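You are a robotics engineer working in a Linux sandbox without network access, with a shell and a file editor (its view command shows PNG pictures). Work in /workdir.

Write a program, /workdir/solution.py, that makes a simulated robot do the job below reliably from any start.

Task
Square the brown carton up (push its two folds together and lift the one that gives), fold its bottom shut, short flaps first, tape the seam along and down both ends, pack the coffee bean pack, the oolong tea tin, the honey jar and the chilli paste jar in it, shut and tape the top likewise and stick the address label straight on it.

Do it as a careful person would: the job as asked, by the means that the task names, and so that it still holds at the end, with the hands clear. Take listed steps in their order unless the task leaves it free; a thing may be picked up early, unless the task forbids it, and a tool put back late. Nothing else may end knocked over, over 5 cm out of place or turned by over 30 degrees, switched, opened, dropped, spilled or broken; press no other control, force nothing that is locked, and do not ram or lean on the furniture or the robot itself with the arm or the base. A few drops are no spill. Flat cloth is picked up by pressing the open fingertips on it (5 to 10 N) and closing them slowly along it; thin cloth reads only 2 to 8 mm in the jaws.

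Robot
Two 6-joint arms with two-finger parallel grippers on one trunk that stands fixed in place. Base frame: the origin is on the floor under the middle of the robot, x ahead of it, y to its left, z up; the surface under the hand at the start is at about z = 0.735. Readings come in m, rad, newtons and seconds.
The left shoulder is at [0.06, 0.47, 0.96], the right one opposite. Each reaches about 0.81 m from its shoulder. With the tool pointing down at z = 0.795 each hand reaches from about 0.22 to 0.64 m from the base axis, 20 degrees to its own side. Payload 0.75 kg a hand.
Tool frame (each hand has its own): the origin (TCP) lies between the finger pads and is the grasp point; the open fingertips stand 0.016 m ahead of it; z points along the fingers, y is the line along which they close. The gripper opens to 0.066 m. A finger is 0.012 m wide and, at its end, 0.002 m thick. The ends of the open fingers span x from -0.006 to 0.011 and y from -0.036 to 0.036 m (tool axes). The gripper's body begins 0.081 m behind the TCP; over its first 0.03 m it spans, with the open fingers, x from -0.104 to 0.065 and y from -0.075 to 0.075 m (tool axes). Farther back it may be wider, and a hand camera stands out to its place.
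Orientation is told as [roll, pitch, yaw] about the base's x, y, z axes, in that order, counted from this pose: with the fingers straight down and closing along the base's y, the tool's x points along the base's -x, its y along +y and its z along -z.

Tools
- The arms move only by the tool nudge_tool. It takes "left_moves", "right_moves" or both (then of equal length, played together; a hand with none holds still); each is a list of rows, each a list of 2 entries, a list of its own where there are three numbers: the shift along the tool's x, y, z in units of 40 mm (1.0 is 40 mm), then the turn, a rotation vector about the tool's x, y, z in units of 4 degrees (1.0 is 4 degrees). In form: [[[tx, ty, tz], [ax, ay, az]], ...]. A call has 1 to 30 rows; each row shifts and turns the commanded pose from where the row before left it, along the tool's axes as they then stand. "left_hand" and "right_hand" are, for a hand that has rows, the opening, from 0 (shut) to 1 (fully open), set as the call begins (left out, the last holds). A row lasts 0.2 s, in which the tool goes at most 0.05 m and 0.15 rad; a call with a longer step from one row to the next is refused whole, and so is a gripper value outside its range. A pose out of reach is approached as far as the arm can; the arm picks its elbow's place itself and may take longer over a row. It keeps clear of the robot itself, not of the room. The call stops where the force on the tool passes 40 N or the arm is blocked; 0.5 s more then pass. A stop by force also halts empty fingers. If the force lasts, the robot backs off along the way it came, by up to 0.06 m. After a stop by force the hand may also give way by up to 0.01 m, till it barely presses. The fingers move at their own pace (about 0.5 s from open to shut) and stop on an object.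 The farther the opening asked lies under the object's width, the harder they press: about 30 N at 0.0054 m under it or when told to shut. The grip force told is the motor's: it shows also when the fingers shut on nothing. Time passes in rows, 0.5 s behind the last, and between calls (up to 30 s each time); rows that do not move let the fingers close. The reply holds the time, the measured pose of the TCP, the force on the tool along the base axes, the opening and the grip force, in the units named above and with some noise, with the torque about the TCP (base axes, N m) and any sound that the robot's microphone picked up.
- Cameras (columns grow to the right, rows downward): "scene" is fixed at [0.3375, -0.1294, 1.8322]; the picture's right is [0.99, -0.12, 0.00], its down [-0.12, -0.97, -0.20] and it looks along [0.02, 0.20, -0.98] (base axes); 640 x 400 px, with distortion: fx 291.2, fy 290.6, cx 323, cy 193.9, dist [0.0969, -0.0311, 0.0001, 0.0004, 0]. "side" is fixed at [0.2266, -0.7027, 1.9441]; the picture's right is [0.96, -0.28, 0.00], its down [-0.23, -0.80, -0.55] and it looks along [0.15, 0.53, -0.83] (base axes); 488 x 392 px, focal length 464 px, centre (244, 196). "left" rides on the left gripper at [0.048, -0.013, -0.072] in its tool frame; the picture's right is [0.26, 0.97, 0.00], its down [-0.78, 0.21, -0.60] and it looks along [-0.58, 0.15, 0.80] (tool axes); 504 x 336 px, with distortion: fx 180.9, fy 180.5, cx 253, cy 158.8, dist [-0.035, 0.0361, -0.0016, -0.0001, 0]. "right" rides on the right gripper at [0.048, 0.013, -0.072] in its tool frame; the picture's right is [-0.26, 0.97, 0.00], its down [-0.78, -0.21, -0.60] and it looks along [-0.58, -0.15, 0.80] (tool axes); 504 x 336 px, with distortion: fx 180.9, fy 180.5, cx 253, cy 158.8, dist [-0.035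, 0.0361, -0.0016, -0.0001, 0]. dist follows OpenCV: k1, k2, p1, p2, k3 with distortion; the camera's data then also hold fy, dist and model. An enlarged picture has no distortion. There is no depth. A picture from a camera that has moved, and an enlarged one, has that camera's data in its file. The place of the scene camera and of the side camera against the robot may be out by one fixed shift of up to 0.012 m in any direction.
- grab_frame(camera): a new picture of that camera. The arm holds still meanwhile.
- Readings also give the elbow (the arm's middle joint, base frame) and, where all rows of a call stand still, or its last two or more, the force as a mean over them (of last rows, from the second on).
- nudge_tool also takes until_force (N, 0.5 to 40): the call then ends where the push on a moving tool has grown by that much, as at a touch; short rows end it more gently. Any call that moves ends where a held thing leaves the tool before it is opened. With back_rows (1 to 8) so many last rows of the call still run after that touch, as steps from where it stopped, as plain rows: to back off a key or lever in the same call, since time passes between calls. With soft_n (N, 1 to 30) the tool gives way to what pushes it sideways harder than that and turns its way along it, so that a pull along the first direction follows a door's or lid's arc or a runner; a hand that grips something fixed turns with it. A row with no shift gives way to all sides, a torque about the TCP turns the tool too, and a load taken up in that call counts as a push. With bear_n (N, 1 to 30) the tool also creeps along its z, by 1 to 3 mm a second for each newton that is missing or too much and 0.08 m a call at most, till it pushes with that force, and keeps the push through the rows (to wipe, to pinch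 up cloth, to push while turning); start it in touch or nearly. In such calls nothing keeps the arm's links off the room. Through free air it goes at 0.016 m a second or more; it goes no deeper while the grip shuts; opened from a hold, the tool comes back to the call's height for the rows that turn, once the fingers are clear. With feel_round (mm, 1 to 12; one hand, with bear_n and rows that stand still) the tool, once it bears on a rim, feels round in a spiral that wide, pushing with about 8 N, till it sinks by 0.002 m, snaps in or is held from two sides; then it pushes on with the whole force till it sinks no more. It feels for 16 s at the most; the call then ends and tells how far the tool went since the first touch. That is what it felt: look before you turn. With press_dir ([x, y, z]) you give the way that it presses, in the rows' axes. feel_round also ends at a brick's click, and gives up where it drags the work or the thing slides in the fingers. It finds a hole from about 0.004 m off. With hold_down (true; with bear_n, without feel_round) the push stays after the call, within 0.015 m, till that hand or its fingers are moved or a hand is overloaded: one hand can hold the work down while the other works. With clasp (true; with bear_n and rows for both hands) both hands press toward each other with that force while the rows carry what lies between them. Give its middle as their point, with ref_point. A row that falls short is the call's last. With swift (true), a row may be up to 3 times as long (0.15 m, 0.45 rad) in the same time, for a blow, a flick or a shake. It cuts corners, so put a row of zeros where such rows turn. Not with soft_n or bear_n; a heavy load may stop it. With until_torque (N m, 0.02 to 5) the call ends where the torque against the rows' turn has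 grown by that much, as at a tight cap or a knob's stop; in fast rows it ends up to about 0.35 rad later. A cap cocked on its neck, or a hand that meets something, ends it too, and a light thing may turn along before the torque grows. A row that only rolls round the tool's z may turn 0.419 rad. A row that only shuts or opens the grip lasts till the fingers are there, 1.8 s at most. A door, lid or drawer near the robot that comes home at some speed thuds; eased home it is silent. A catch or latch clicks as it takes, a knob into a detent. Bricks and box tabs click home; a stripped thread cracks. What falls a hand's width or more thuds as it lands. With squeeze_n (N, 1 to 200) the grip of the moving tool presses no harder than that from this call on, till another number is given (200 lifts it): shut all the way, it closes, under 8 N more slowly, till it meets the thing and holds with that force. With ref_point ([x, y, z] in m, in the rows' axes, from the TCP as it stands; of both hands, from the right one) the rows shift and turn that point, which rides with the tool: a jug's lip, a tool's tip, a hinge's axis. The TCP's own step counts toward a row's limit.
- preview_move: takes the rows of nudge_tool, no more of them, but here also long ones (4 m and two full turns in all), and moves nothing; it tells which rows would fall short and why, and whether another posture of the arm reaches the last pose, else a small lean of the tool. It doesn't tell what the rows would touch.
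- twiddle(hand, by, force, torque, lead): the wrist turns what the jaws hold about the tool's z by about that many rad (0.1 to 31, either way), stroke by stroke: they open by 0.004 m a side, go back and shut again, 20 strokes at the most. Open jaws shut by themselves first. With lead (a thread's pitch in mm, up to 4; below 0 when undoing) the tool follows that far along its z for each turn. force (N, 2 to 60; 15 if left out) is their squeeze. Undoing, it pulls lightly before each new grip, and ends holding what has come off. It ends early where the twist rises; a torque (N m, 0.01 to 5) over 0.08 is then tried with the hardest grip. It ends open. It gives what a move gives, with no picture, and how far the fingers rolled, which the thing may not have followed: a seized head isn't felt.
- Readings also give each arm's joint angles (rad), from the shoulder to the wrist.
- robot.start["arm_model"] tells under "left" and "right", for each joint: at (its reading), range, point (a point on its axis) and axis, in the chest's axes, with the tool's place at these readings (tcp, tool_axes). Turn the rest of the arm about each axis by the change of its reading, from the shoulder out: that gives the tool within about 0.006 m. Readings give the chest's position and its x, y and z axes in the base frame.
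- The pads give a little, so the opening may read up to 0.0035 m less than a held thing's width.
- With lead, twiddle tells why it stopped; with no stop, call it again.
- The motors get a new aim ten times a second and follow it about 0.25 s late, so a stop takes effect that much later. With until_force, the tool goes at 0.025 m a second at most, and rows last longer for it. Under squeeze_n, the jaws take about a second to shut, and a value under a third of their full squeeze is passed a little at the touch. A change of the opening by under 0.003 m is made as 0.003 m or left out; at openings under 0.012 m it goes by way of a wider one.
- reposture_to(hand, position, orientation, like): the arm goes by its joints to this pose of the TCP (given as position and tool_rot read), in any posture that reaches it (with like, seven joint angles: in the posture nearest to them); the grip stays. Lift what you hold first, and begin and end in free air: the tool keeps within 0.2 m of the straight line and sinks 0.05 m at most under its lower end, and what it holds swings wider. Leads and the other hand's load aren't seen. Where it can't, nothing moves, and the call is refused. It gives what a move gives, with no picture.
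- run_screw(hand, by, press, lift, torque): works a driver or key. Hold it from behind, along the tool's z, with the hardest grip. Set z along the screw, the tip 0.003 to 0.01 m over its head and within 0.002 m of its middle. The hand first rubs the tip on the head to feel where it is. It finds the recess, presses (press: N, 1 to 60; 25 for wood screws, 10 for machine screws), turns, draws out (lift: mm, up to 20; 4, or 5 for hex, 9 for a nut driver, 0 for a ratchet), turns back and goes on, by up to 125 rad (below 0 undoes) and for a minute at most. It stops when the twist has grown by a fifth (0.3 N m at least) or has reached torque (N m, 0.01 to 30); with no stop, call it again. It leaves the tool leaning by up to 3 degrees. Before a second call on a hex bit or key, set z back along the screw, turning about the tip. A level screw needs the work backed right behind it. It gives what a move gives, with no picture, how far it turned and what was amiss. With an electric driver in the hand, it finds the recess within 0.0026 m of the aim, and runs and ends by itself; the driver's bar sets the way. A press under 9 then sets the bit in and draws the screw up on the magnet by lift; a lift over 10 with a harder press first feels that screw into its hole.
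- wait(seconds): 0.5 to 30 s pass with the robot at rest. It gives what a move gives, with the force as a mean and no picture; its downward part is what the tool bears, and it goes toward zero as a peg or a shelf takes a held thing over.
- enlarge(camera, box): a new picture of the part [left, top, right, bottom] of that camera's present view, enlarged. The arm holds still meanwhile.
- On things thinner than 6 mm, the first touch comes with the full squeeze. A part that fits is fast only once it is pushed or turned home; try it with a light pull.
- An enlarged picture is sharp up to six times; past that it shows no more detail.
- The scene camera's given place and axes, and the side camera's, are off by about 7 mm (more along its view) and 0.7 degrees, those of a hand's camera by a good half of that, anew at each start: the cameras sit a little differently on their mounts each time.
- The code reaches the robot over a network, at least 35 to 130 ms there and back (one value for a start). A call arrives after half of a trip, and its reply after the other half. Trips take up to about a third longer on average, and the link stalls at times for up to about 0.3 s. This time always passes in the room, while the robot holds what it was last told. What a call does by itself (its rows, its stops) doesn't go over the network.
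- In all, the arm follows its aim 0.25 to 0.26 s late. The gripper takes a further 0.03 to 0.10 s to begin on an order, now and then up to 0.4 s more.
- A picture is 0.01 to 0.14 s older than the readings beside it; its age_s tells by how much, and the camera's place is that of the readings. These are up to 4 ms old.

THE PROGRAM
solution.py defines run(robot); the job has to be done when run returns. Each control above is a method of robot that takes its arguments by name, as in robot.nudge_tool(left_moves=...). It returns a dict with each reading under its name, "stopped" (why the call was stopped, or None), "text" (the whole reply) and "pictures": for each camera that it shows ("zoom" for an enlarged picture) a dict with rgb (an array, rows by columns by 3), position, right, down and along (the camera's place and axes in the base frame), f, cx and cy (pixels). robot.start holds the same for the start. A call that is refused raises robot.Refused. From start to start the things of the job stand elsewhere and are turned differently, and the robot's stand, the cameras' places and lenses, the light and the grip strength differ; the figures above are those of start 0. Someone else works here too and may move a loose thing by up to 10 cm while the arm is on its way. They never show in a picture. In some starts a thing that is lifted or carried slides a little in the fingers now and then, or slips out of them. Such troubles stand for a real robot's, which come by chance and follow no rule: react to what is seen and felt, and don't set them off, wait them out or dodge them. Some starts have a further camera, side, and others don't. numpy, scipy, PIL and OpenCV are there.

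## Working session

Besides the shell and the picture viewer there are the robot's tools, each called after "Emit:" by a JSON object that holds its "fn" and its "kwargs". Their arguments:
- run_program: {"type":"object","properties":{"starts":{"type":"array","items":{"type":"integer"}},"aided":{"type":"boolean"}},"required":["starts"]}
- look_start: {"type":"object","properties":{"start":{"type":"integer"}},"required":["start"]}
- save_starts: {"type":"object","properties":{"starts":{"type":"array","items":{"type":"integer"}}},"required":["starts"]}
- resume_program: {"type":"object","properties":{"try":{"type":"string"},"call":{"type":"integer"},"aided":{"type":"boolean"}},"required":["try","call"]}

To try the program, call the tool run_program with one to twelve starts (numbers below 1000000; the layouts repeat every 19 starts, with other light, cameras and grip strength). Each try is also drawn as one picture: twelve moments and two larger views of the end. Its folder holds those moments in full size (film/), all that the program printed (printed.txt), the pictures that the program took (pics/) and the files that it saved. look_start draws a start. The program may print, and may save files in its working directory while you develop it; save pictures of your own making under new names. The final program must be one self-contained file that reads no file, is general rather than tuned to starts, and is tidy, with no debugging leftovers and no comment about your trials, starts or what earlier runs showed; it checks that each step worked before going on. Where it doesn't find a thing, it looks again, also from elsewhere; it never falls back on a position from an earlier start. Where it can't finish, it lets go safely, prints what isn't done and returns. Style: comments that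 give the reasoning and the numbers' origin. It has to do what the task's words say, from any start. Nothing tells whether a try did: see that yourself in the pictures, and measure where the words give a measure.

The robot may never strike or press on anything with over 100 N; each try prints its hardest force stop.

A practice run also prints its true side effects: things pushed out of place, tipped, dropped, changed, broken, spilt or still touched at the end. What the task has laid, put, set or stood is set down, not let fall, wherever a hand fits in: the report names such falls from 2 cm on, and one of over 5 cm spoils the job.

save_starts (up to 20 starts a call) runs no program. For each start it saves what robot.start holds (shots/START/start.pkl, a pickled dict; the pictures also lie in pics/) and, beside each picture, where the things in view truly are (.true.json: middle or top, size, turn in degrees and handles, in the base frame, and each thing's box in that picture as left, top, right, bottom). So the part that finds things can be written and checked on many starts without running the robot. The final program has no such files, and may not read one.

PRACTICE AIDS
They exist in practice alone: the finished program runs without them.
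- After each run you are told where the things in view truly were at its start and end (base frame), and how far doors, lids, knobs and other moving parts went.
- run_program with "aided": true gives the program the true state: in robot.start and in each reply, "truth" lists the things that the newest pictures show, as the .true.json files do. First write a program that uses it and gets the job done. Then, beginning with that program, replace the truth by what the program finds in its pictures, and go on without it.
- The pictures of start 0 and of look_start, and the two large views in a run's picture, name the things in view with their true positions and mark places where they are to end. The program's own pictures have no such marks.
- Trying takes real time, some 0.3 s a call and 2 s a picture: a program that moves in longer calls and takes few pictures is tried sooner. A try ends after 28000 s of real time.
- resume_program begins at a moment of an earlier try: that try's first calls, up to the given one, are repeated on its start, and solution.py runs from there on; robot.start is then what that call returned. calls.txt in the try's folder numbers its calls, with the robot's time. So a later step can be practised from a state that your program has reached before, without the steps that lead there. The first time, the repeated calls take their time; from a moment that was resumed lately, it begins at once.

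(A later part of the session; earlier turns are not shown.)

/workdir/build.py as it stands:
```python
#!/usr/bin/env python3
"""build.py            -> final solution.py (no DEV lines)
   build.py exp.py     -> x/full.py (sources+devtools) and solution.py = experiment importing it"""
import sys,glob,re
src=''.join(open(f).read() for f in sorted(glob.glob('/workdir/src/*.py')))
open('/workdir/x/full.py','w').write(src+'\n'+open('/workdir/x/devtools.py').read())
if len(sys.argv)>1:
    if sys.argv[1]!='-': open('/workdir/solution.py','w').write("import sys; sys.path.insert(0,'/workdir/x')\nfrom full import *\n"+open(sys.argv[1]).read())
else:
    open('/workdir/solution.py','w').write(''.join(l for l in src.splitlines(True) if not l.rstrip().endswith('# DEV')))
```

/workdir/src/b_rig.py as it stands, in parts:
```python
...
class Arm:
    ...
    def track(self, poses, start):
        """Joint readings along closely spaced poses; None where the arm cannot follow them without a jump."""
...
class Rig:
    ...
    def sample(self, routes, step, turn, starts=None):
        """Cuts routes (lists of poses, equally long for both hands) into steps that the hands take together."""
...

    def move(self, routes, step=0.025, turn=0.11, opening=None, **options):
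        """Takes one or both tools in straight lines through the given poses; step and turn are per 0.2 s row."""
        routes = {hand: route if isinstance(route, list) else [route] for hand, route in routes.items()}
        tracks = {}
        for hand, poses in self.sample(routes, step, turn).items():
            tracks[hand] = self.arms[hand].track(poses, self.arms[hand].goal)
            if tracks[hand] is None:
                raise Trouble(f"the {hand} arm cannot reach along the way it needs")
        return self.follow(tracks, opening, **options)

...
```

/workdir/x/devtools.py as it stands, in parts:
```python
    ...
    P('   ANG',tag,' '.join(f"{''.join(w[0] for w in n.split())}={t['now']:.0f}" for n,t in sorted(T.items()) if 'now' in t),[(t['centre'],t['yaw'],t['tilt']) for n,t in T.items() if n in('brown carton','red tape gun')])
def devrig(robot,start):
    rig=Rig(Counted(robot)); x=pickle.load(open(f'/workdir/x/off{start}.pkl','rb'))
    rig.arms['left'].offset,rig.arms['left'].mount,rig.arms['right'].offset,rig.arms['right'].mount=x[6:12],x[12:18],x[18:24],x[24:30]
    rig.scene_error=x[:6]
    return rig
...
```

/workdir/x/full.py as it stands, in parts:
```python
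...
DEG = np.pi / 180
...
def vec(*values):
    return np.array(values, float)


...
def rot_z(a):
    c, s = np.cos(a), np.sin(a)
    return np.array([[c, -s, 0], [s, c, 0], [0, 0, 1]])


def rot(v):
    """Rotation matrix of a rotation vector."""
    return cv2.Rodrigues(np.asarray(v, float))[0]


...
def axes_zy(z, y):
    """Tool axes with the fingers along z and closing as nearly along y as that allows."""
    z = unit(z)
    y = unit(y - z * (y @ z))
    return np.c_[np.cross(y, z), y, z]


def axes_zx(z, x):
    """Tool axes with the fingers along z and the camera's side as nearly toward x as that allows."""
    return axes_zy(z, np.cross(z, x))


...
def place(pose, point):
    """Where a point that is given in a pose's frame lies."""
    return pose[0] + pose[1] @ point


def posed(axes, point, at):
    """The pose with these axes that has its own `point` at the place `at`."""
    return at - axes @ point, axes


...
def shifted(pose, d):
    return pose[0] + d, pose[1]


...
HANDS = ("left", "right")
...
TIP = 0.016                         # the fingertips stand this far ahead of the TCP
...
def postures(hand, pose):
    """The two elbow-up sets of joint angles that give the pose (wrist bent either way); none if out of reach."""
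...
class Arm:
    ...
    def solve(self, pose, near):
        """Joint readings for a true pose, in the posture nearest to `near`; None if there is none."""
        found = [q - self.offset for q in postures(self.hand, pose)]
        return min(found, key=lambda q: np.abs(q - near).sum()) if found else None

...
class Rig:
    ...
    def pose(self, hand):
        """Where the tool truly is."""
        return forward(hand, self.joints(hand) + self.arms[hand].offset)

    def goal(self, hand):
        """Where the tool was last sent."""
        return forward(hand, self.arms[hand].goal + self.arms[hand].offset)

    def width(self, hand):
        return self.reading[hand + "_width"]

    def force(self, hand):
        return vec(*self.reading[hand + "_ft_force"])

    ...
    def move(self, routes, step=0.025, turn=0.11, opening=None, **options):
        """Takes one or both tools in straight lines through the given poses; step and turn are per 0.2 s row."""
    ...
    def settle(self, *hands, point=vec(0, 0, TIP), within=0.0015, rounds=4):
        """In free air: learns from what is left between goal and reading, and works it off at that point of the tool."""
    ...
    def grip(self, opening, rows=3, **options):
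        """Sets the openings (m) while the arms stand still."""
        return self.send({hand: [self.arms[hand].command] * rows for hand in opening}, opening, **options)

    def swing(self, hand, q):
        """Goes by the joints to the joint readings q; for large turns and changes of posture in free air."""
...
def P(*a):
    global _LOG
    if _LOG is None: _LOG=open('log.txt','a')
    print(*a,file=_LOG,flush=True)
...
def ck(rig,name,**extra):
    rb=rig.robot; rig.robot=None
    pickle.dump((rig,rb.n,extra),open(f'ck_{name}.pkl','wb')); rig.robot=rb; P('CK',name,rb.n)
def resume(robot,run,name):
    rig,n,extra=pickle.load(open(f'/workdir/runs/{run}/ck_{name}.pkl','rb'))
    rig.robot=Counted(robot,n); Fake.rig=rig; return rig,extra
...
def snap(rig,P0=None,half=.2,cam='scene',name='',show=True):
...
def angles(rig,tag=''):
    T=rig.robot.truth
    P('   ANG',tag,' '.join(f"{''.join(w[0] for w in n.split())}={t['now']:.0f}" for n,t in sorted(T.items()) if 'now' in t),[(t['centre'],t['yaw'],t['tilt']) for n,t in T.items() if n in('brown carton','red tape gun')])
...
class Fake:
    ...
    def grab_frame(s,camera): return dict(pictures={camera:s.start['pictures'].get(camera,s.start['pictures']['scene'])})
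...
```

View /workdir/v/m.png

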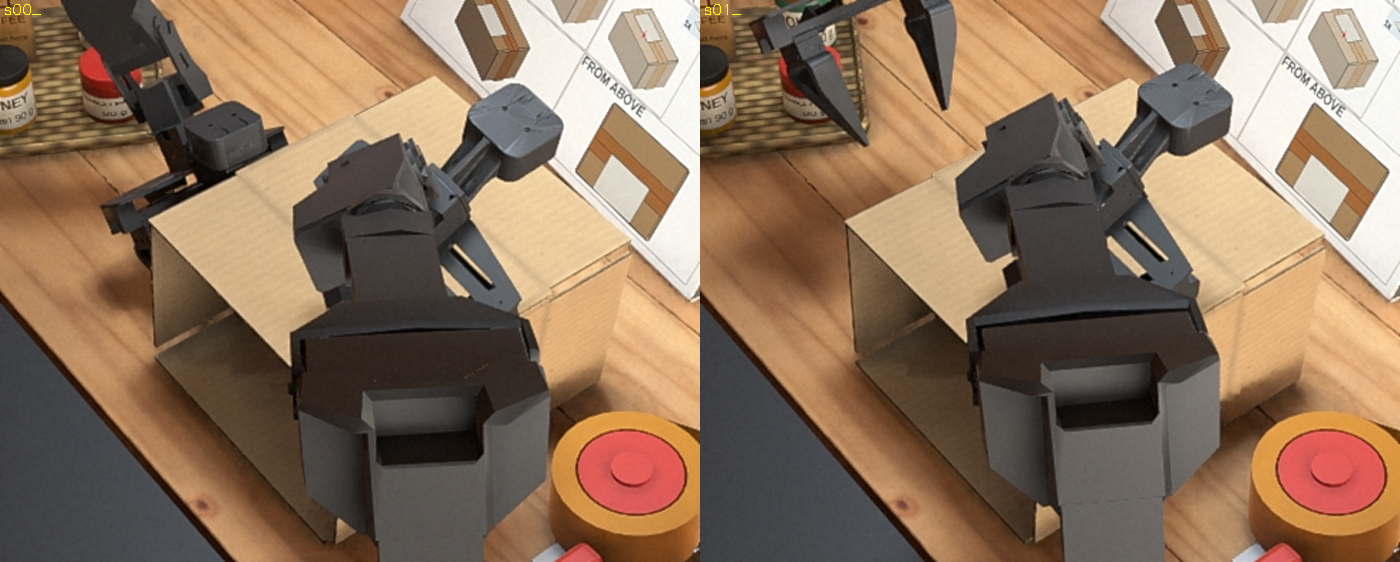

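```bash
cd /workdir
cp e1.py x/e_square2.py
cat > e1.py <<'E'
import full
def run(robot):
    rig,ex=resume(robot,'023_start7','held')
    e1=rot_z(-89.3*DEG)@X; e2=np.cross(Z,e1); C=vec(.402,.024,.8135)
    def pin(s,back=0,p=58):
        z=e2*np.sin(p*DEG)-Z*np.cos(p*DEG)
        return C+e1*s*.112-e2*.097+Z*.02-e1*.0012-z*back, axes_zy(z,-e1)
    rig.move({'left':pin(-1,.1)[0]*1 if 0 else shifted(rig.goal('left'),Z*.08)})
    pre=shifted(pin(-1,.06),Z*.07)
    rig.swing('left',rig.arms['left'].solve(pre,rig.arms['left'].goal)); rig.settle('left')
    rig.move({'left':pin(-1,.055)},opening={'left':.035}); rig.settle('left')
    rig.move({'left':pin(-1)},step=.012); rig.settle('left'); rig.grip({'left':0})
    snap(rig,C,cam='side')
    rig.move({'right':shifted(rig.goal('right'),Z*.1+e1*.02)})
    snap(rig,C,cam='side')
    pre=shifted(pin(1,.06),Z*.1)
    rig.swing('right',rig.arms['right'].solve(pre,rig.arms['right'].goal)); rig.settle('right')
    rig.move({'right':pin(1,.055)},opening={'right':.035}); rig.settle('right')
    rig.move({'right':pin(1)},step=.012); rig.settle('right'); rig.grip({'right':0})
    snap(rig,C,cam='side'); ck(rig,'pinched')
    def both(a,at):
        R=rot(-e1*a*DEG)
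        return {h:(at+R@(pin(s)[0]-C),R@pin(s)[1]) for h,s in(('left',-1),('right',1))}
    def route(*w):
        l=[both(*k) for k in w]; return {h:[b[h] for b in l] for h in HANDS}
    rig.move(route((0,C+Z*.04),(15,C+Z*.08),(30,C+Z*.1),(45,C+Z*.1-e2*.01)),step=.012,turn=.07)
    snap(rig,C,cam='side')
    rig.move(route((60,C+Z*.1-e2*.025),(75,C+Z*.09-e2*.04),(90,C+Z*.07-e2*.05)),step=.012,turn=.07); rig.settle(*HANDS)
    snap(rig,C,cam='side'); ck(rig,'air')
    rig.move(route((90,C+Z*.047-e2*.05)),step=.005)
    snap(rig,C,cam='side'); ck(rig,'down')
    rig.grip({h:.03 for h in HANDS}); snap(rig,C,cam='side')
    rig.move({h:shifted(rig.goal(h),-rig.goal(h)[1][:,2]*.03+Z*.03) for h in HANDS}); robot.wait(seconds=3); rig.robot.n+=1
    snap(rig,C,cam='side'); ck(rig,'standing')
E
./build.py e1.py && ./dry 7 && cat /tmp/dry/log.txt | cut -c1-200 | grep -o "#[0-9]* t=[0-9.]* [lr] \[[^]]*\]\| q\[.*" | paste - - | tail -32
```

```text
  File "/workdir/x/full.py", line 294, in move
    raise Trouble(f"the {hand} arm cannot reach along the way it needs")
full.Trouble: the left arm cannot reach along the way it needs
TRACK FAIL left 0 12 [0.3382 0.1364 0.999 ] z [ 0.1607  0.002  -0.987 ] q [ 0.9407  0.1982  1.5247  3.0284 -1.2966 -2.1596] from [ 0.9706  0.173   1.5777  2.9667 -1.2387 -2.1091]
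#27 t=0.0 l [0.374 0.195 0.986]	 q[ 0.44  0.04  1.93  0.8   1.03 -1.53]
#28 t=0.0 l [0.253 0.135 0.935]	 q[ 1.51  0.19  2.12  1.99 -1.14 -0.92]
#29 t=0.0 l [0.257 0.135 0.863]	 q[ 1.49  0.38  2.16  1.88 -1.05 -0.69]
#30 t=0.0 l [0.304 0.136 0.834]	 q[ 1.36  0.48  2.13  1.74 -0.97 -0.63]
#31 t=0.0 l [0.304 0.136 0.834]	 q[ 1.36  0.48  2.13  1.74 -0.97 -0.63]
#33 t=0.0 r [ 0.395 -0.079  1.001]	 q[ 1.01  0.35  1.35 -0.42  1.24  1.07]
#35 t=0.0 r [ 0.255 -0.089  0.965]	 q[ 1.52  0.24  1.92 -1.18  1.28  2.02]
#36 t=0.0 r [ 0.26  -0.089  0.863]	 q[ 1.51  0.47  1.99 -1.31  1.16  2.32]
#37 t=0.0 r [ 0.306 -0.088  0.834]	 q[ 1.39  0.56  1.95 -1.43  1.07  2.37]
#38 t=0.0 r [ 0.306 -0.088  0.834]	 q[ 1.39  0.56  1.95 -1.43  1.07  2.37]
#40 t=0.0 l [0.336 0.136 0.996]	 q[ 0.97  0.17  1.58  2.97 -1.24 -2.11]
#40 t=0.0 r [ 0.339 -0.088  0.996]	 q[ 1.04  0.32  1.38 -0.26  1.4   1.02]
```

```bash
cd /workdir && python3 - <<'E'
s=open('src/b_rig.py').read()
s=s.replace('''    def move(self, routes,''','''    def plan(self, hand, route, step=0.03, turn=0.15):
        """The track of joint readings along a route, in the wrist posture that leaves the most slack; or None."""
        arm = self.arms[hand]
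        poses = route[:1] + self.sample({hand: route[1:]}, step, turn, {hand: route[0]})[hand]
        tracks = [arm.track(poses, q - arm.offset) for q in postures(hand, route[0])]
        return max((t for t in tracks if t), key=lambda t: min(map(slack, t)), default=None)

    def move(self, routes,''')
open('src/b_rig.py','w').write(s)
s=open('e1.py').read()
a=s.index("    def both"); b=s.index("    rig.move(route((0,")
blk=s[a:b]; s=s[:a]+s[b:]
s=s.replace("    rig.move({'left':pin(-1,.1)[0]*1 if 0 else shifted",blk+"    ALL=route((0,C),(0,C+Z*.04),(15,C+Z*.08),(30,C+Z*.1),(45,C+Z*.1-e2*.01),(60,C+Z*.1-e2*.025),(75,C+Z*.09-e2*.04),(90,C+Z*.07-e2*.05))\n    rig.move({'left':shifted")
s=s.replace("rig.arms['left'].solve(pre,rig.arms['left'].goal)","rig.plan('left',[pre]+ALL['left'])[0]").replace("rig.arms['right'].solve(pre,rig.arms['right'].goal)","rig.plan('right',[pre]+ALL['right'])[0]")
open('e1.py','w').write(s)
E
./build.py e1.py && ./dry 7 && cat /tmp/dry/log.txt | cut -c1-200 | grep -o "#[0-9]* t=[0-9.]* [lr] \[[^]]*\]\| q\[.*" | paste - - | tail -32
```

```text
TypeError: 'NoneType' object is not subscriptable
TRACK FAIL left 14 20 [0.3403 0.1365 1.0019] z [ 0.0958  0.0012 -0.9954] q [ 0.9119  0.2261  1.4701  3.0859 -1.3581 -2.2032] from [ 0.9706  0.173   1.5777  2.9667 -1.2387 -2.1091]
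TRACK FAIL right 20 21 [ 0.3734 -0.0872  0.9805] z [-0.5299 -0.0065 -0.848 ] q [0.7572 0.9096 0.4922 0.3733 2.204  0.8657] from [0.7949 0.7496 0.7145 0.2606 2.048  0.8257]
TRACK FAIL right 16 21 [ 0.3472 -0.0875  1.0075] z [-0.0349 -0.0004 -0.9994] q [ 0.9309  0.4443  1.1278 -3.1731 -1.5336 -2.2641] from [ 0.9821  0.374   1.2602  3.0039 -1.3945 -2.2068]
#27 t=0.0 l [0.374 0.195 0.986]	 q[ 0.44  0.04  1.93  0.8   1.03 -1.53]
#28 t=0.0 l [0.253 0.135 0.935]	 q[ 1.51  0.19  2.12 -1.15  1.2   2.22]
#29 t=0.0 l [0.257 0.135 0.863]	 q[ 1.49  0.38  2.16 -1.26  1.11  2.45]
#30 t=0.0 l [0.304 0.136 0.834]	 q[ 1.36  0.48  2.13 -1.41  1.02  2.52]
#31 t=0.0 l [0.304 0.136 0.834]	 q[ 1.36  0.48  2.13 -1.41  1.02  2.52]
#33 t=0.0 r [ 0.395 -0.079  1.001]	 q[ 1.01  0.35  1.35 -0.42  1.24  1.07]
```

```bash
cd /workdir && sed -i 's/p=58/p=63/; s/e2\*\.01)/e2*.02)/g; s/e2\*\.025)/e2*.045)/g; s/e2\*\.04)/e2*.065)/g; s/e2\*\.05)/e2*.085)/g; s/Z\*\.02-e1/Z*.025-e1/' e1.py && ./build.py e1.py && ./dry 7 && cat /tmp/dry/log.txt | cut -c1-200 | grep -o "#[0-9]* t=[0-9.]* [lr] \[[^]]*\]\| q\[.*" | paste - - | tail -12
```

```text
TRACK FAIL left 15 20 [0.3288 0.1363 1.01  ] z [ 0.0523  0.0006 -0.9986] q [ 0.9172  0.2169  1.4538  3.1213 -1.41   -2.2049] from [ 0.9673  0.1703  1.5462  3.0073 -1.2948 -2.1292]
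TRACK FAIL right 16 21 [ 0.3315 -0.0877  1.01  ] z [ 0.0523  0.0006 -0.9986] q [ 0.9871  0.3664  1.2426  3.0397 -1.4449 -2.2064] from [ 1.0337  0.3161  1.3466  2.9255 -1.3246 -2.141 ]
dry ok, rows 74
#37 t=0.0 r [ 0.306 -0.088  0.839]	 q[ 1.41  0.59  1.96 -1.5   1.15  2.43]
#38 t=0.0 r [ 0.306 -0.088  0.839]	 q[ 1.41  0.59  1.96 -1.5   1.15  2.43]
#40 t=0.0 l [0.33  0.136 1.   ]	 q[ 1.02  0.13  1.64 -0.26  1.25  1.11]
#40 t=0.0 r [ 0.332 -0.088  1.   ]	 q[ 1.08  0.28  1.45 -0.34  1.35  1.09]
#42 t=0.0 l [0.341 0.136 0.98 ]	 q[0.74 0.51 1.16 0.34 1.84 0.77]
#42 t=0.0 r [ 0.343 -0.088  0.98 ]	 q[0.81 0.68 0.88 0.29 1.97 0.82]
#44 t=0.0 l [0.341 0.136 0.958]	 q[0.74 0.53 1.22 0.34 1.77 0.75]
#44 t=0.0 r [ 0.343 -0.088  0.958]	 q[0.81 0.69 0.95 0.28 1.9  0.8 ]
#46 t=0.0 l [0.341 0.136 0.958]	 q[0.74 0.53 1.22 0.34 1.77 0.75]
#46 t=0.0 r [ 0.343 -0.088  0.958]	 q[0.81 0.69 0.95 0.28 1.9  0.8 ]
#48 t=0.0 l [0.354 0.137 1.014]	 q[0.72 0.55 0.99 0.35 1.97 0.8 ]
#48 t=0.0 r [ 0.357 -0.087  1.014]	 q[0.8  0.77 0.62 0.31 2.15 0.87]
```

Emit:
{"fn": "resume_program", "kwargs": {"try": "023_start7", "call": 26, "aided": true}}

```text
start 7: the program ran to its end; ended at 68 s after 27 calls; force stops 0; side effects: none; picture: runs/024_start7/film.png
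truly, at the start (base frame, m): brown carton middle [0.361, 0.13, 0.737], turned -91.0 degrees; coffee bean pack middle [0.369, 0.528, 0.779], turned -28.0 degrees; brown carton inside top [0.316, 0.131, 0.813], turned -91.0 degrees; oolong tea tin middle [0.449, 0.486, 0.776], turned -28.0 degrees; honey jar middle [0.327, 0.449, 0.771], turned -28.0 degrees; chilli paste jar middle [0.406, 0.406, 0.765], turned -28.0 degrees; address label middle [0.394, -0.356, 0.81], turned -90.0 degrees; label feeder middle [0.42, -0.356, 0.772], turned -90.0 degrees; red tape gun middle [0.419, -0.195, 0.764], turned 4.0 degrees; flat produce tray middle [0.388, 0.467, 0.742], turned -28.0 degrees; brown carton left bottom flap middle [0.276, 0.166, 0.743], turned to 0.0 degrees (shut 90.0, open 0.0); brown carton left wall middle [0.361, 0.165, 0.743], turned to 2.0 degrees (shut 90.0, open 0.0); brown carton front bottom flap middle [0.272, 0.131, 0.737], turned to 0.0 degrees (shut 90.0, open 0.0)
truly, at the end (base frame, m): brown carton middle [0.261, 0.045, 0.861], turned -74.0 degrees; coffee bean pack middle [0.369, 0.528, 0.779], turned -28.0 degrees; brown carton inside top [0.334, 0.066, 0.906], turned -74.0 degrees; oolong tea tin middle [0.449, 0.486, 0.776], turned -28.0 degrees; honey jar middle [0.327, 0.449, 0.771], turned -28.0 degrees; chilli paste jar middle [0.406, 0.406, 0.765], turned -28.0 degrees; address label middle [0.394, -0.356, 0.81], turned -90.0 degrees; brown carton right bottom flap middle [0.363, -0.085, 0.946], turned to -1.5 degrees (shut 90.0, open 0.0); brown carton left bottom flap middle [0.305, 0.132, 0.946], turned to -1.5 degrees (shut 90.0, open 0.0); brown carton back bottom flap middle [0.408, 0.001, 0.95], turned to -1.0 degrees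 (shut 90.0, open 0.0); brown carton front bottom flap middle [0.261, 0.045, 0.95], turned to 0.2 degrees (shut 90.0, open 0.0); brown carton right wall middle [0.364, -0.084, 0.861], turned to 56.5 degrees (shut 90.0, open 0.0); brown carton left wall middle [0.304, 0.131, 0.861], turned to 56.5 degrees (shut 90.0, open 0.0); brown carton back wall middle [0.407, 0.001, 0.861], turned to 123.5 degrees (shut 90.0, open 0.0); brown carton right top flap middle [0.363, -0.084, 0.777], turned to 0.2 degrees (shut 90.0, open 0.0); brown carton left top flap middle [0.304, 0.131, 0.777], turned to 0.0 degrees (shut 90.0, open 0.0)
truly, parts that move: brown carton left bottom flap turns from 90 (shut) to 0 (open) degrees: 0 at the start, -1.5 to 2.6 on the way, -1.5 at the end; brown carton left wall turns from 90 (shut) to 0 (open) degrees: 2 at the start, 2 to 87.7 on the way, 56.5 at the end; brown carton front bottom flap turns from 90 (shut) to 0 (open) degrees: 0 at the start, 0 to 0.2 on the way, 0.2 at the end; brown carton left top flap turns from 90 (shut) to 0 (open) degrees: 0 at the start, 0 to 0 on the way, 0 at the end; brown carton front top flap turns from 90 (shut) to 0 (open) degrees: 0 at the start, 0 to 0 on the way, 0 at the end; brown carton back wall turns from 90 (shut) to 0 (open) degrees: 178 at the start, 92.3 to 178 on the way, 123.5 at the end; brown carton back bottom flap turns from 90 (shut) to 0 (open) degrees: 0 at the start, -1 to 0 on the way, -1 at the end; brown carton right wall turns from 90 (shut) to 0 (open) degrees: 2 at the start, 2 to 87.7 on the way, 56.5 at the end
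```

```bash
cd /workdir && G="ANG|CK|!!" C=200 ./L 4 420
```

```text
/workdir/runs/024_start7
   ANG s00_ bbf=0 btf=0 bw=94 fbf=0 lbf=3 lw=86 rbf=-0 rtf=0 rw=86 [([0.402, 0.03, 0.737], -89.0, 0)]
   ANG s01_ bbf=0 btf=0 bw=102 fbf=0 lbf=1 ltf=0 lw=78 rtf=0 rw=78 [([0.402, 0.026, 0.754], -90.0, 9)]
   ANG s02_ bbf=0 bw=101 fbf=0 lbf=0 ltf=0 lw=79 rbf=-2 rtf=0 rw=79 [([0.402, 0.021, 0.755], -91.0, 10)]
CK pinched 42
   ANG s03_ bbf=0 bw=100 fbf=0 lbf=-0 ltf=0 lw=80 rbf=-2 rtf=0 rw=80 [([0.334, 0.02, 0.863], -83.0, 46)]
   ANG s04_ bbf=0 bw=99 fbf=0 lbf=-0 ltf=0 lw=81 rbf=-1 rtf=0 rw=81 [([0.245, 0.02, 0.872], -81.0, 90)]
CK air 46
   ANG s05_ bbf=0 bw=99 fbf=0 lbf=-1 ltf=0 lw=81 rbf=-1 rtf=0 rw=81 [([0.246, 0.022, 0.861], -81.0, 90)]
CK down 48
   ANG s06_ bbf=-1 bw=117 fbf=0 lbf=-1 ltf=0 lw=63 rbf=-2 rtf=0 rw=63 [([0.251, 0.039, 0.862], -76.0, 90)]
   ANG s07_ bbf=-1 bw=124 fbf=0 lbf=-2 ltf=0 lw=56 rbf=-2 rtf=0 rw=56 [([0.261, 0.045, 0.861], -74.0, 90)]
CK standing 53
```

View /workdir/v/m.png

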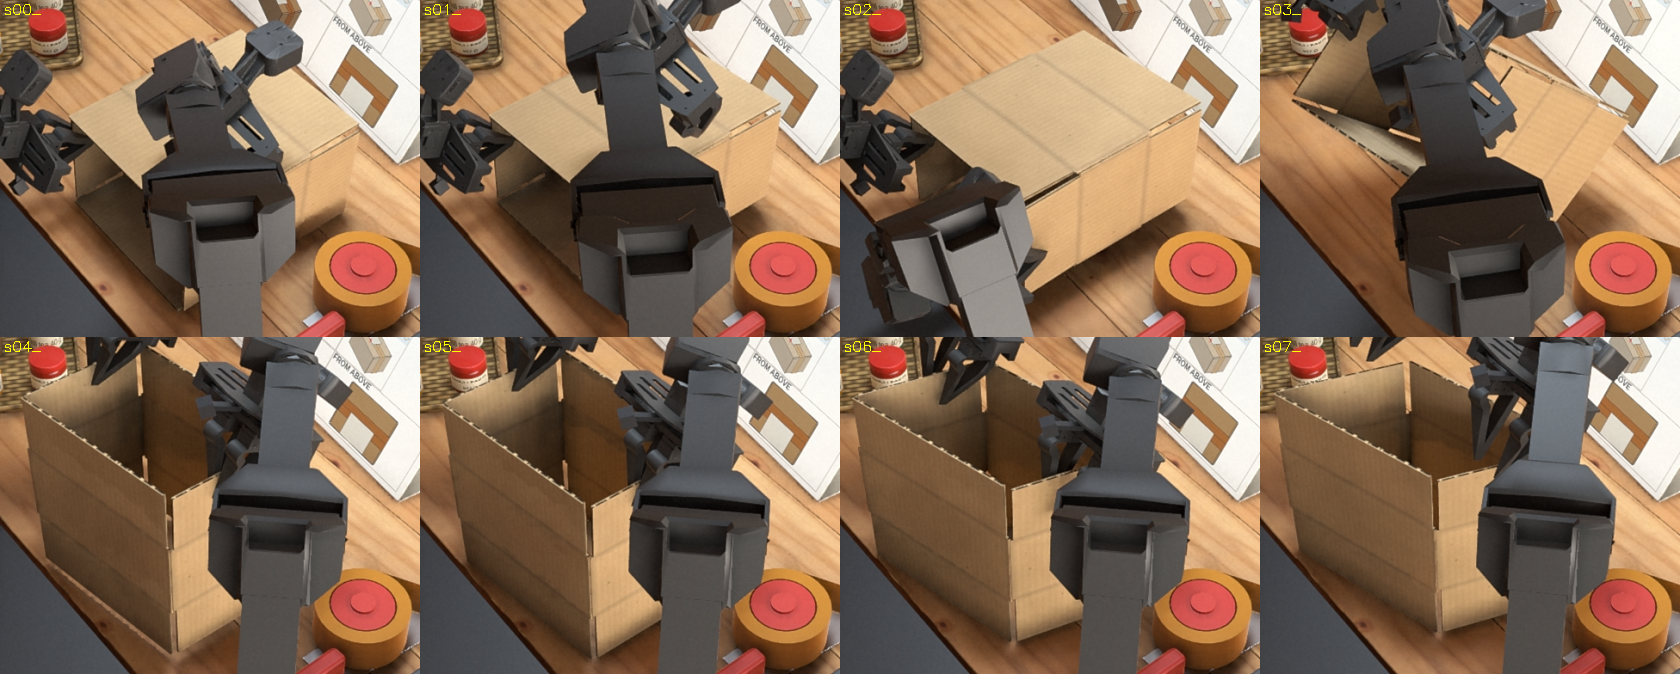

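```bash
cd /workdir && cp e1.py x/e_stand.py
cat > e1.py <<'E'
import full
def run(robot):
    rig,ex=resume(robot,'024_start7','down'); full.log_move=lambda *a:None
    C=vec(.32,.02,.9)
    G={h:shifted(rig.goal(h),Z*.008) for h in HANDS}
    def tw(t,dz=0): return {h:(G[h][0]+Z*dz,rot_z(t*DEG)@G[h][1]) for h in HANDS}
    def look(tag):
        rig.robot.grab_frame(camera='side'); angles(rig,tag); P('      ',rig.reading['time'],[(rig.force(h),rig.reading[h+'_ft_torque'],rig.width(h)) for h in HANDS])
    def wait(s): rig.robot.wait(seconds=s)
    for t,hold in ((10,20),(30,1),(45,1),(45,20)):
        rig.move(tw(t),turn=.06); look(f'twist {t}'); wait(hold); look('held')
        back={10:-15,30:-5,45:5}[t]
        rig.move(tw(back),turn=.06); look('back'); rig.move(tw(back,-.008)); rig.grip({h:.025 for h in HANDS}); wait(2); look('open')
        wait(10); look('open+10')
        rig.grip({h:0 for h in HANDS})
    snap(rig,C,cam='side'); ck(rig,'set')
E
./build.py e1.py && ./dry 7
```

```text
  File "/workdir/x/full.py", line 301, in move
    raise Trouble(f"the {hand} arm cannot reach along the way it needs")
full.Trouble: the right arm cannot reach along the way it needs
TRACK FAIL right 13 14 [ 0.3434 -0.0875  0.9655] z [-0.3904 -0.2318 -0.891 ] q [0.886  0.8323 0.6607 0.1145 2.1634 0.3623] from [0.8775 0.8192 0.6872 0.1359 2.1416 0.4131]
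```

```bash
cd /workdir && sed -i 's/G={h:shifted(rig.goal(h),Z\*.008) for h in HANDS}/G={h:shifted(rig.goal(h),Z*.008-X*.02+Y*-.02) for h in HANDS}/' e1.py && ./build.py e1.py && ./dry 7
```

```text
dry ok, rows 115
```

Emit:
{"fn": "resume_program", "kwargs": {"try": "024_start7", "call": 48, "aided": true}}

```text
start 7: the program ran to its end; ended at 196 s after 53 calls; force stops 0; side effects: pc carton left bottom is still touched; pc carton right bottom is still touched; pc carton back bottom is still touched; picture: runs/025_start7/film.png
truly, at the start (base frame, m): brown carton middle [0.361, 0.13, 0.737], turned -91.0 degrees; coffee bean pack middle [0.369, 0.528, 0.779], turned -28.0 degrees; brown carton inside top [0.316, 0.131, 0.813], turned -91.0 degrees; oolong tea tin middle [0.449, 0.486, 0.776], turned -28.0 degrees; honey jar middle [0.327, 0.449, 0.771], turned -28.0 degrees; chilli paste jar middle [0.406, 0.406, 0.765], turned -28.0 degrees; address label middle [0.394, -0.356, 0.81], turned -90.0 degrees; label feeder middle [0.42, -0.356, 0.772], turned -90.0 degrees; red tape gun middle [0.419, -0.195, 0.764], turned 4.0 degrees; flat produce tray middle [0.388, 0.467, 0.742], turned -28.0 degrees; brown carton left bottom flap middle [0.276, 0.166, 0.743], turned to 0.0 degrees (shut 90.0, open 0.0); brown carton left wall middle [0.361, 0.165, 0.743], turned to 2.0 degrees (shut 90.0, open 0.0); brown carton front bottom flap middle [0.272, 0.131, 0.737], turned to 0.0 degrees (shut 90.0, open 0.0)
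truly, at the end (base frame, m): brown carton middle [0.224, -0.008, 0.861], turned -77.0 degrees; coffee bean pack middle [0.369, 0.528, 0.779], turned -28.0 degrees; brown carton inside top [0.299, 0.01, 0.906], turned -77.0 degrees; oolong tea tin middle [0.449, 0.486, 0.776], turned -28.0 degrees; honey jar middle [0.327, 0.449, 0.771], turned -28.0 degrees; chilli paste jar middle [0.406, 0.406, 0.765], turned -28.0 degrees; address label middle [0.394, -0.356, 0.81], turned -90.0 degrees; brown carton right bottom flap middle [0.325, -0.11, 0.947], turned to -1.8 degrees (shut 90.0, open 0.0); brown carton left bottom flap middle [0.276, 0.111, 0.946], turned to -1.9 degrees (shut 90.0, open 0.0); brown carton right wall middle [0.325, -0.109, 0.862], turned to 82.6 degrees (shut 90.0, open 0.0); brown carton left wall middle [0.276, 0.109, 0.861], turned to 82.6 degrees (shut 90.0, open 0.0); brown carton back bottom flap middle [0.378, 0.008, 0.95], turned to -1.5 degrees (shut 90.0, open 0.0); brown carton front bottom flap middle [0.223, -0.008, 0.95], turned to -0.6 degrees (shut 90.0, open 0.0); brown carton back wall middle [0.377, 0.008, 0.862], turned to 97.4 degrees (shut 90.0, open 0.0); brown carton right top flap middle [0.325, -0.109, 0.777], turned to 0.2 degrees (shut 90.0, open 0.0); brown carton left top flap middle [0.276, 0.109, 0.776], turned to 0.0 degrees (shut 90.0, open 0.0)
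truly, parts that move: brown carton left bottom flap turns from 90 (shut) to 0 (open) degrees: 0 at the start, -4.8 to 5.2 on the way, -1.9 at the end; brown carton left wall turns from 90 (shut) to 0 (open) degrees: 2 at the start, 2 to 118.3 on the way, 82.6 at the end; brown carton front bottom flap turns from 90 (shut) to 0 (open) degrees: 0 at the start, -0.6 to 0.2 on the way, -0.6 at the end; brown carton back wall turns from 90 (shut) to 0 (open) degrees: 94.3 at the start, 61.7 to 119.9 on the way, 97.4 at the end; brown carton right wall turns from 90 (shut) to 0 (open) degrees: 85.7 at the start, 60.1 to 118.3 on the way, 82.6 at the end; brown carton back bottom flap turns from 90 (shut) to 0 (open) degrees: 0 at the start, -10.7 to 0 on the way, -1.5 at the end; brown carton right bottom flap turns from 90 (shut) to 0 (open) degrees: -0 at the start, -3.5 to 5.2 on the way, -1.8 at the end; brown carton back top flap turns from 90 (shut) to 0 (open) degrees: 0 at the start, 0 to 0.3 on the way, 0.3 at the end
```

```bash
cd /workdir && cut -c1-170 runs/025_start7/log.txt | sed 's/array//g; s/bbf.*lw=/lw=/'
```

```text
   ANG twist 10 lw=89 rbf=-1 rtf=0 rw=89 [([0.229, -0.01, 0.861], -81.0, 90)]
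       62.6 [(([ 2.8, -2.4,  2.2]), [0.06, 0.05, -0.21], 0.0026), (([4.6, 5.2, 1.7]), [0.14, -0.04, -0.13], 0.0026)]
   ANG held lw=90 rbf=-1 rtf=0 rw=90 [([0.227, -0.014, 0.862], -81.0, 90)]
       62.6 [(([ 2.8, -2.4,  2.2]), [0.06, 0.05, -0.21], 0.0026), (([4.6, 5.2, 1.7]), [0.14, -0.04, -0.13], 0.0026)]
   ANG back lw=68 rbf=-2 rtf=0 rw=68 [([0.227, 0.021, 0.862], -81.0, 90)]
       85.5 [(([-2.6,  0. ,  2.4]), [-0.33, -0.07, 0.2], 0.0026), (([3.7, 9.4, 0. ]), [0.2, 0.13, 0.1], 0.0026)]
   ANG open lw=60 rbf=-1 rtf=0 rw=60 [([0.229, 0.026, 0.861], -78.0, 90)]
       88.2 [(([-2. ,  0.7, -0.7]), [-0.07, -0.11, 0.06], 0.0255), (([-0.2,  1.3,  0.7]), [0.0, 0.05, -0.01], 0.0244)]
   ANG open+10 lw=60 rbf=-1 rtf=0 rw=60 [([0.229, 0.026, 0.861], -78.0, 90)]
       88.2 [(([-2. ,  0.7, -0.7]), [-0.07, -0.11, 0.06], 0.0255), (([-0.2,  1.3,  0.7]), [0.0, 0.05, -0.01], 0.0244)]
   ANG twist 30 lw=105 rbf=2 rtf=0 rw=105 [([0.238, -0.039, 0.863], -79.0, 90)]
       106.1 [(([1.2, 0.2, 5.2]), [0.15, 0.25, -0.41], 0.003), (([-2.6, -9.3, -0.3]), [0.0, -0.22, -0.22], 0.0026)]
   ANG held lw=105 rbf=2 rtf=0 rw=105 [([0.238, -0.039, 0.863], -79.0, 90)]
       106.1 [(([1.2, 0.2, 5.2]), [0.15, 0.25, -0.41], 0.003), (([-2.6, -9.3, -0.3]), [0.0, -0.22, -0.22], 0.0026)]
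   ANG back lw=76 rbf=-2 rtf=0 rw=76 [([0.225, 0.007, 0.862], -80.0, 90)]
       110.7 [(([-3.4,  0.8,  3.4]), [-0.21, -0.22, 0.18], 0.0026), (([ 3.4,  9.1, -1.4]), [0.11, 0.04, 0.12], 0.0026)]
   ANG open lw=66 rbf=-1 rtf=0 rw=66 [([0.228, 0.019, 0.862], -77.0, 90)]
       112.8 [(([-1.2,  0. ,  2.4]), [-0.08, -0.08, 0.0], 0.0255), (([0.5, 1.4, 0.9]), [-0.04, 0.05, 0.01], 0.0255)]
   ANG open+10 lw=66 rbf=-1 rtf=0 rw=66 [([0.228, 0.018, 0.862], -77.0, 90)]
       112.8 [(([-1.2,  0. ,  2.4]), [-0.08, -0.08, 0.0], 0.0255), (([0.5, 1.4, 0.9]), [-0.04, 0.05, 0.01], 0.0255)]
   ANG twist 45 lw=118 rbf=5 rtf=0 rw=118 [([0.252, -0.053, 0.867], -78.0, 91)]
       131.0 [(([ 1.1,  5.5, -0.4]), [0.35, 0.14, -0.57], 0.003), (([ -0.6, -13.8,  -1.5]), [-0.19, -0.18, -0.29], 0.003)]
   ANG held lw=118 rbf=5 rtf=0 rw=118 [([0.252, -0.053, 0.867], -78.0, 91)]
       131.0 [(([ 1.1,  5.5, -0.4]), [0.35, 0.14, -0.57], 0.003), (([ -0.6, -13.8,  -1.5]), [-0.19, -0.18, -0.29], 0.003)]
   ANG back lw=83 rbf=1 rtf=0 rw=83 [([0.225, -0.005, 0.872], -78.0, 91)]
       135.7 [(([-4. ,  1.6, -0.9]), [-0.14, 0.11, 0.08], 0.0022), (([ 4.3,  6.2, -0.3]), [0.03, -0.1, 0.09], 0.0022)]
   ANG open lw=77 rbf=0 rtf=0 rw=77 [([0.224, 0.006, 0.862], -76.0, 90)]
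       137.8 [(([-0.3, -1.7,  3.1]), [0.04, -0.08, -0.03], 0.0255), (([1.1, 2.2, 1. ]), [-0.06, 0.05, 0.0], 0.0255)]
   ANG open+10 lw=77 rbf=0 rtf=0 rw=77 [([0.224, 0.006, 0.862], -76.0, 90)]
       137.8 [(([-0.3, -1.7,  3.1]), [0.04, -0.08, -0.03], 0.0255), (([1.1, 2.2, 1. ]), [-0.06, 0.05, 0.0], 0.0255)]
   ANG twist 45 lw=117 rbf=4 rtf=0 rw=117 [([0.25, -0.054, 0.867], -77.0, 91)]
       155.4 [(([-0.6,  5.2,  0.8]), [0.33, 0.15, -0.58], 0.003), (([ -1. , -13.3,  -1.9]), [-0.18, -0.18, -0.27], 0.003)]
   ANG held lw=117 rbf=5 rtf=0 rw=117 [([0.249, -0.053, 0.867], -77.0, 91)]
       155.4 [(([-0.6,  5.2,  0.8]), [0.33, 0.15, -0.58], 0.003), (([ -1. , -13.3,  -1.9]), [-0.18, -0.18, -0.27], 0.003)]
   ANG back lw=83 rbf=-0 rtf=0 rw=83 [([0.223, -0.005, 0.872], -77.0, 92)]
       179.0 [(([-3.5,  1.7, -1.3]), [-0.15, 0.01, 0.17], 0.0022), (([ 4. ,  7. , -0.8]), [0.04, 0.01, 0.1], 0.0022)]
   ANG open lw=78 rbf=-1 rtf=0 rw=78 [([0.222, 0.006, 0.861], -77.0, 90)]
       181.3 [(([-2.5,  1. ,  1.8]), [-0.07, -0.12, 0.02], 0.0255), (([1.2, 2.4, 1.9]), [-0.06, 0.08, 0.05], 0.0255)]
   ANG open+10 lw=78 rbf=-1 rtf=0 rw=78 [([0.222, 0.005, 0.862], -77.0, 90)]
       181.3 [(([-2.5,  1. ,  1.8]), [-0.07, -0.12, 0.02], 0.0255), (([1.2, 2.4, 1.9]), [-0.06, 0.08, 0.05], 0.0255)]
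   ANG s00_ lw=83 rbf=-2 rtf=0 rw=83 [([0.224, -0.008, 0.861], -77.0, 90)]
CK set 101
```

```bash
cd /workdir
cat > e1.py <<'E'
import full
def run(robot):
    rig,ex=resume(robot,'023_start7','held'); full.log_move=lambda *a:None
    O,e1=ex['O'],ex['e1']; e2=np.cross(Z,e1); CR=vec(0,-.033,TIP); M=vec(.4,.05,.85)
    def RR(p,t,pitch=0): return posed(rot(e1*pitch*DEG)@axes_zx(-Z*np.cos(t*DEG)-e1*np.sin(t*DEG),-e2),CR,p)
    def at(th,dr,t=3): return RR(O+e2*.045+e1*.32+Z*.0035+(e1*np.cos(th*DEG)+Z*np.sin(th*DEG))*(.15-dr),t,25)
    def show(tag):
        rig.robot.grab_frame(camera='side') if 0 else None
        T=rig.robot.truth;c=T['brown carton'];P('  ',tag,np.round(place(rig.pose('right'),CR),3),rig.force('right'),T['left wall']['now'],c['foot_top_z'],c['centre'],c['yaw'],c['tilt'],rig.reading['stopped'])
    rig.move({'left':shifted(rig.goal('left'),Y*.12+Z*.08)})
    for th in (95,105,115,125,133,137):
        rig.move({'right':at(th,.002)},step=.006); show(th)
    snap(rig,M,cam='side')
    for th,dr in ((125,.002),(110,.001),(100,0),(92,-.002),(88,-.006)):
        rig.move({'right':at(th,dr)},step=.006); show(th)
    rig.move({'right':shifted(rig.goal('right'),Z*.03)},step=.006); show('off')
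    rig.move({'right':shifted(rig.goal('right'),Z*.08-Y*.08)}); snap(rig,M,cam='side'); ck(rig,'square')
E
./build.py e1.py && ./dry 7
```

```text
dry ok, rows 66
```

Emit:
{"fn": "resume_program", "kwargs": {"try": "023_start7", "call": 26, "aided": true}}

```text
start 7: the program crashed; ended at 36 s after 2 calls; force stops 0; side effects: pc carton right is still touched; picture: runs/026_start7/film.png
truly, at the start (base frame, m): brown carton middle [0.361, 0.13, 0.737], turned -91.0 degrees; coffee bean pack middle [0.369, 0.528, 0.779], turned -28.0 degrees; brown carton inside top [0.316, 0.131, 0.813], turned -91.0 degrees; oolong tea tin middle [0.449, 0.486, 0.776], turned -28.0 degrees; honey jar middle [0.327, 0.449, 0.771], turned -28.0 degrees; chilli paste jar middle [0.406, 0.406, 0.765], turned -28.0 degrees; address label middle [0.394, -0.356, 0.81], turned -90.0 degrees; label feeder middle [0.42, -0.356, 0.772], turned -90.0 degrees; red tape gun middle [0.419, -0.195, 0.764], turned 4.0 degrees; flat produce tray middle [0.388, 0.467, 0.742], turned -28.0 degrees; brown carton left bottom flap middle [0.276, 0.166, 0.743], turned to 0.0 degrees (shut 90.0, open 0.0); brown carton left wall middle [0.361, 0.165, 0.743], turned to 2.0 degrees (shut 90.0, open 0.0); brown carton front bottom flap middle [0.272, 0.131, 0.737], turned to 0.0 degrees (shut 90.0, open 0.0)
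truly, at the end (base frame, m): brown carton middle [0.402, 0.03, 0.737], turned -89.0 degrees; coffee bean pack middle [0.369, 0.528, 0.779], turned -28.0 degrees; oolong tea tin middle [0.449, 0.486, 0.776], turned -28.0 degrees; honey jar middle [0.327, 0.449, 0.771], turned -28.0 degrees; chilli paste jar middle [0.406, 0.406, 0.765], turned -28.0 degrees; address label middle [0.394, -0.356, 0.81], turned -90.0 degrees; brown carton back wall middle [0.402, 0.041, 0.89], turned to 85.9 degrees (shut 90.0, open 0.0); brown carton right wall middle [0.403, -0.076, 0.814], turned to 94.1 degrees (shut 90.0, open 0.0); brown carton back bottom flap middle [0.313, 0.04, 0.89], turned to 0.0 degrees (shut 90.0, open 0.0); brown carton right bottom flap middle [0.318, -0.077, 0.813], turned to -0.0 degrees (shut 90.0, open 0.0); brown carton back top flap middle [0.491, 0.042, 0.89], turned to 0.0 degrees (shut 90.0, open 0.0); brown carton right top flap middle [0.488, -0.075, 0.813], turned to 0.2 degrees (shut 90.0, open 0.0); brown carton front bottom flap middle [0.313, 0.029, 0.737], turned to 0.2 degrees (shut 90.0, open 0.0); brown carton left wall middle [0.401, 0.147, 0.813], turned to 94.1 degrees (shut 90.0, open 0.0); brown carton left bottom flap middle [0.316, 0.147, 0.813], turned to 0.0 degrees (shut 90.0, open 0.0); red tape gun middle [0.419, -0.198, 0.764], turned 1.0 degrees
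truly, parts that move: brown carton left bottom flap turns from 90 (shut) to 0 (open) degrees: 0 at the start, 0 to 0 on the way, 0 at the end; brown carton left wall turns from 90 (shut) to 0 (open) degrees: 2 at the start, 2 to 94.1 on the way, 94.1 at the end; brown carton front bottom flap turns from 90 (shut) to 0 (open) degrees: 0 at the start, 0 to 0.2 on the way, 0.2 at the end; brown carton back wall turns from 90 (shut) to 0 (open) degrees: 94.3 at the start, 85.9 to 94.3 on the way, 85.9 at the end; brown carton right wall turns from 90 (shut) to 0 (open) degrees: 85.7 at the start, 85.7 to 94.1 on the way, 94.1 at the end; brown carton back bottom flap turns from 90 (shut) to 0 (open) degrees: 0 at the start, 0 to 0 on the way, 0 at the end; brown carton right bottom flap turns from 90 (shut) to 0 (open) degrees: -0 at the start, -0 to -0 on the way, -0 at the end; brown carton back top flap turns from 90 (shut) to 0 (open) degrees: 0 at the start, 0 to 0 on the way, 0 at the end
Traceback (most recent call last):
  File "solution.py", line 14, in run
    rig.move({'right':at(th,.002)},step=.006); show(th)
                                               ~~~~^^^^
  File "solution.py", line 11, in show
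    T=rig.robot.truth;c=T['brown carton'];P('  ',tag,np.round(place(rig.pose('right'),CR),3),rig.force('right'),T['left wall']['now'],c['foot_top_z'],c['centre'],c['yaw'],c['tilt'],rig.reading['stopped'])
                        ~^^^^^^^^^^^^^^^^
KeyError: 'brown carton'
```

```bash
cd /workdir && C=200 ./L 2 500
```

```text
/workdir/runs/026_start7
  File "solution.py", line 11, in show
    T=rig.robot.truth;c=T['brown carton'];P('  ',tag,np.round(place(rig.pose('right'),CR),3),rig.force('right'),T['left wall']['now'],c['foot_top_z'],c['centre'],c['yaw'],c['tilt'],rig.reading['stopped'])
                        ~^^^^^^^^^^^^^^^^
KeyError: 'brown carton'grep: /workdir/runs/026_start7/log.txt: No such file or directory
```

```bash
cd /workdir && python3 - <<'E'
s=open('x/devtools.py').read()
s=s.replace('''def devrig(''','''def wall(rig):
    T=rig.robot.truth
    for n in ('left wall','right wall'):
        if n in T: return T[n]['now']
    return 180-T['back wall']['now'] if 'back wall' in T else None
def boxpose(rig):
    "true centre and axes (a along seam to the right wall, c front->back wall, b toward top flaps) from visible parts"
    T=rig.robot.truth
    loc={'brown carton':(0,0,-.0768),'back wall':(0,0,.0768),'left wall':(-.1118,0,0),'right wall':(.1118,0,0)}
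    for e,s in(('bottom',-1),('top',1)):
        for n,p in(('front',(0,s*.051,-.0768)),('back',(0,s*.051,.0768)),('left',(-.1118,s*.046,0)),('right',(.1118,s*.046,0))): loc[f'{n} {e} flap']=p
    A=np.array([loc[n] for n in loc if n in T]);B=np.array([T[n]['pivot' if 'flap' in n else 'centre'] for n in loc if n in T])
    if len(A)<3: return None
    R=Rotation.align_vectors(B-B.mean(0),A-A.mean(0))[0].as_matrix()
    return B.mean(0)-R@A.mean(0),R
def devrig(''')
open('x/devtools.py','w').write(s)
s=open('e1.py').read()
a=s.index("        rig.robot.grab"); b=s.index("    rig.move({'left':shifted")
s=s[:a]+"        P('  ',tag,np.round(place(rig.pose('right'),CR),3),rig.force('right'),wall(rig),rig.robot.truth.get('right wall',{}).get('pivot'),rig.reading['stopped'])\n"+s[b:]
open('e1.py','w').write(s)
E
./build.py e1.py && ./dry 7
```

```text
dry ok, rows 66
```

Emit:
{"fn": "resume_program", "kwargs": {"try": "023_start7", "call": 26, "aided": true}}

```text
start 7: the program ran to its end; ended at 54 s after 16 calls; force stops 0; side effects: none; picture: runs/027_start7/film.png
truly, at the start (base frame, m): brown carton middle [0.361, 0.13, 0.737], turned -91.0 degrees; coffee bean pack middle [0.369, 0.528, 0.779], turned -28.0 degrees; brown carton inside top [0.316, 0.131, 0.813], turned -91.0 degrees; oolong tea tin middle [0.449, 0.486, 0.776], turned -28.0 degrees; honey jar middle [0.327, 0.449, 0.771], turned -28.0 degrees; chilli paste jar middle [0.406, 0.406, 0.765], turned -28.0 degrees; address label middle [0.394, -0.356, 0.81], turned -90.0 degrees; label feeder middle [0.42, -0.356, 0.772], turned -90.0 degrees; red tape gun middle [0.419, -0.195, 0.764], turned 4.0 degrees; flat produce tray middle [0.388, 0.467, 0.742], turned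 -28.0 degrees; brown carton left bottom flap middle [0.276, 0.166, 0.743], turned to 0.0 degrees (shut 90.0, open 0.0); brown carton left wall middle [0.361, 0.165, 0.743], turned to 2.0 degrees (shut 90.0, open 0.0); brown carton front bottom flap middle [0.272, 0.131, 0.737], turned to 0.0 degrees (shut 90.0, open 0.0)
truly, at the end (base frame, m): brown carton middle [0.403, 0.021, 0.737], turned -89.0 degrees; coffee bean pack middle [0.369, 0.528, 0.779], turned -28.0 degrees; oolong tea tin middle [0.449, 0.486, 0.776], turned -28.0 degrees; honey jar middle [0.327, 0.449, 0.771], turned -28.0 degrees; chilli paste jar middle [0.406, 0.406, 0.765], turned -28.0 degrees; address label middle [0.394, -0.356, 0.81], turned -90.0 degrees; brown carton back wall middle [0.404, 0.005, 0.89], turned to 96.2 degrees (shut 90.0, open 0.0); brown carton back bottom flap middle [0.315, 0.003, 0.89], turned to 0.0 degrees (shut 90.0, open 0.0); brown carton right wall middle [0.406, -0.099, 0.813], turned to 83.8 degrees (shut 90.0, open 0.0); brown carton right bottom flap middle [0.321, -0.1, 0.813], turned to -0.0 degrees (shut 90.0, open 0.0); brown carton back top flap middle [0.492, 0.007, 0.89], turned to 0.0 degrees (shut 90.0, open 0.0); brown carton right top flap middle [0.491, -0.097, 0.813], turned to 0.2 degrees (shut 90.0, open 0.0); brown carton left wall middle [0.401, 0.125, 0.813], turned to 83.8 degrees (shut 90.0, open 0.0); brown carton left bottom flap middle [0.316, 0.123, 0.813], turned to 0.0 degrees (shut 90.0, open 0.0); red tape gun middle [0.419, -0.198, 0.764], turned 1.0 degrees; brown carton left top flap middle [0.486, 0.126, 0.813], turned to 0.0 degrees (shut 90.0, open 0.0)
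truly, parts that move: brown carton left bottom flap turns from 90 (shut) to 0 (open) degrees: 0 at the start, 0 to 0 on the way, 0 at the end; brown carton left wall turns from 90 (shut) to 0 (open) degrees: 2 at the start, 2 to 135 on the way, 83.8 at the end; brown carton front bottom flap turns from 90 (shut) to 0 (open) degrees: 0 at the start, 0 to 0.4 on the way, 0.4 at the end; brown carton back wall turns from 90 (shut) to 0 (open) degrees: 94.3 at the start, 45 to 96.2 on the way, 96.2 at the end; brown carton right wall turns from 90 (shut) to 0 (open) degrees: 85.7 at the start, 83.8 to 135 on the way, 83.8 at the end; brown carton back bottom flap turns from 90 (shut) to 0 (open) degrees: 0 at the start, 0 to 0 on the way, 0 at the end; brown carton right bottom flap turns from 90 (shut) to 0 (open) degrees: -0 at the start, -0 to -0 on the way, -0 at the end; brown carton back top flap turns from 90 (shut) to 0 (open) degrees: 0 at the start, 0 to 0 on the way, 0 at the end
```

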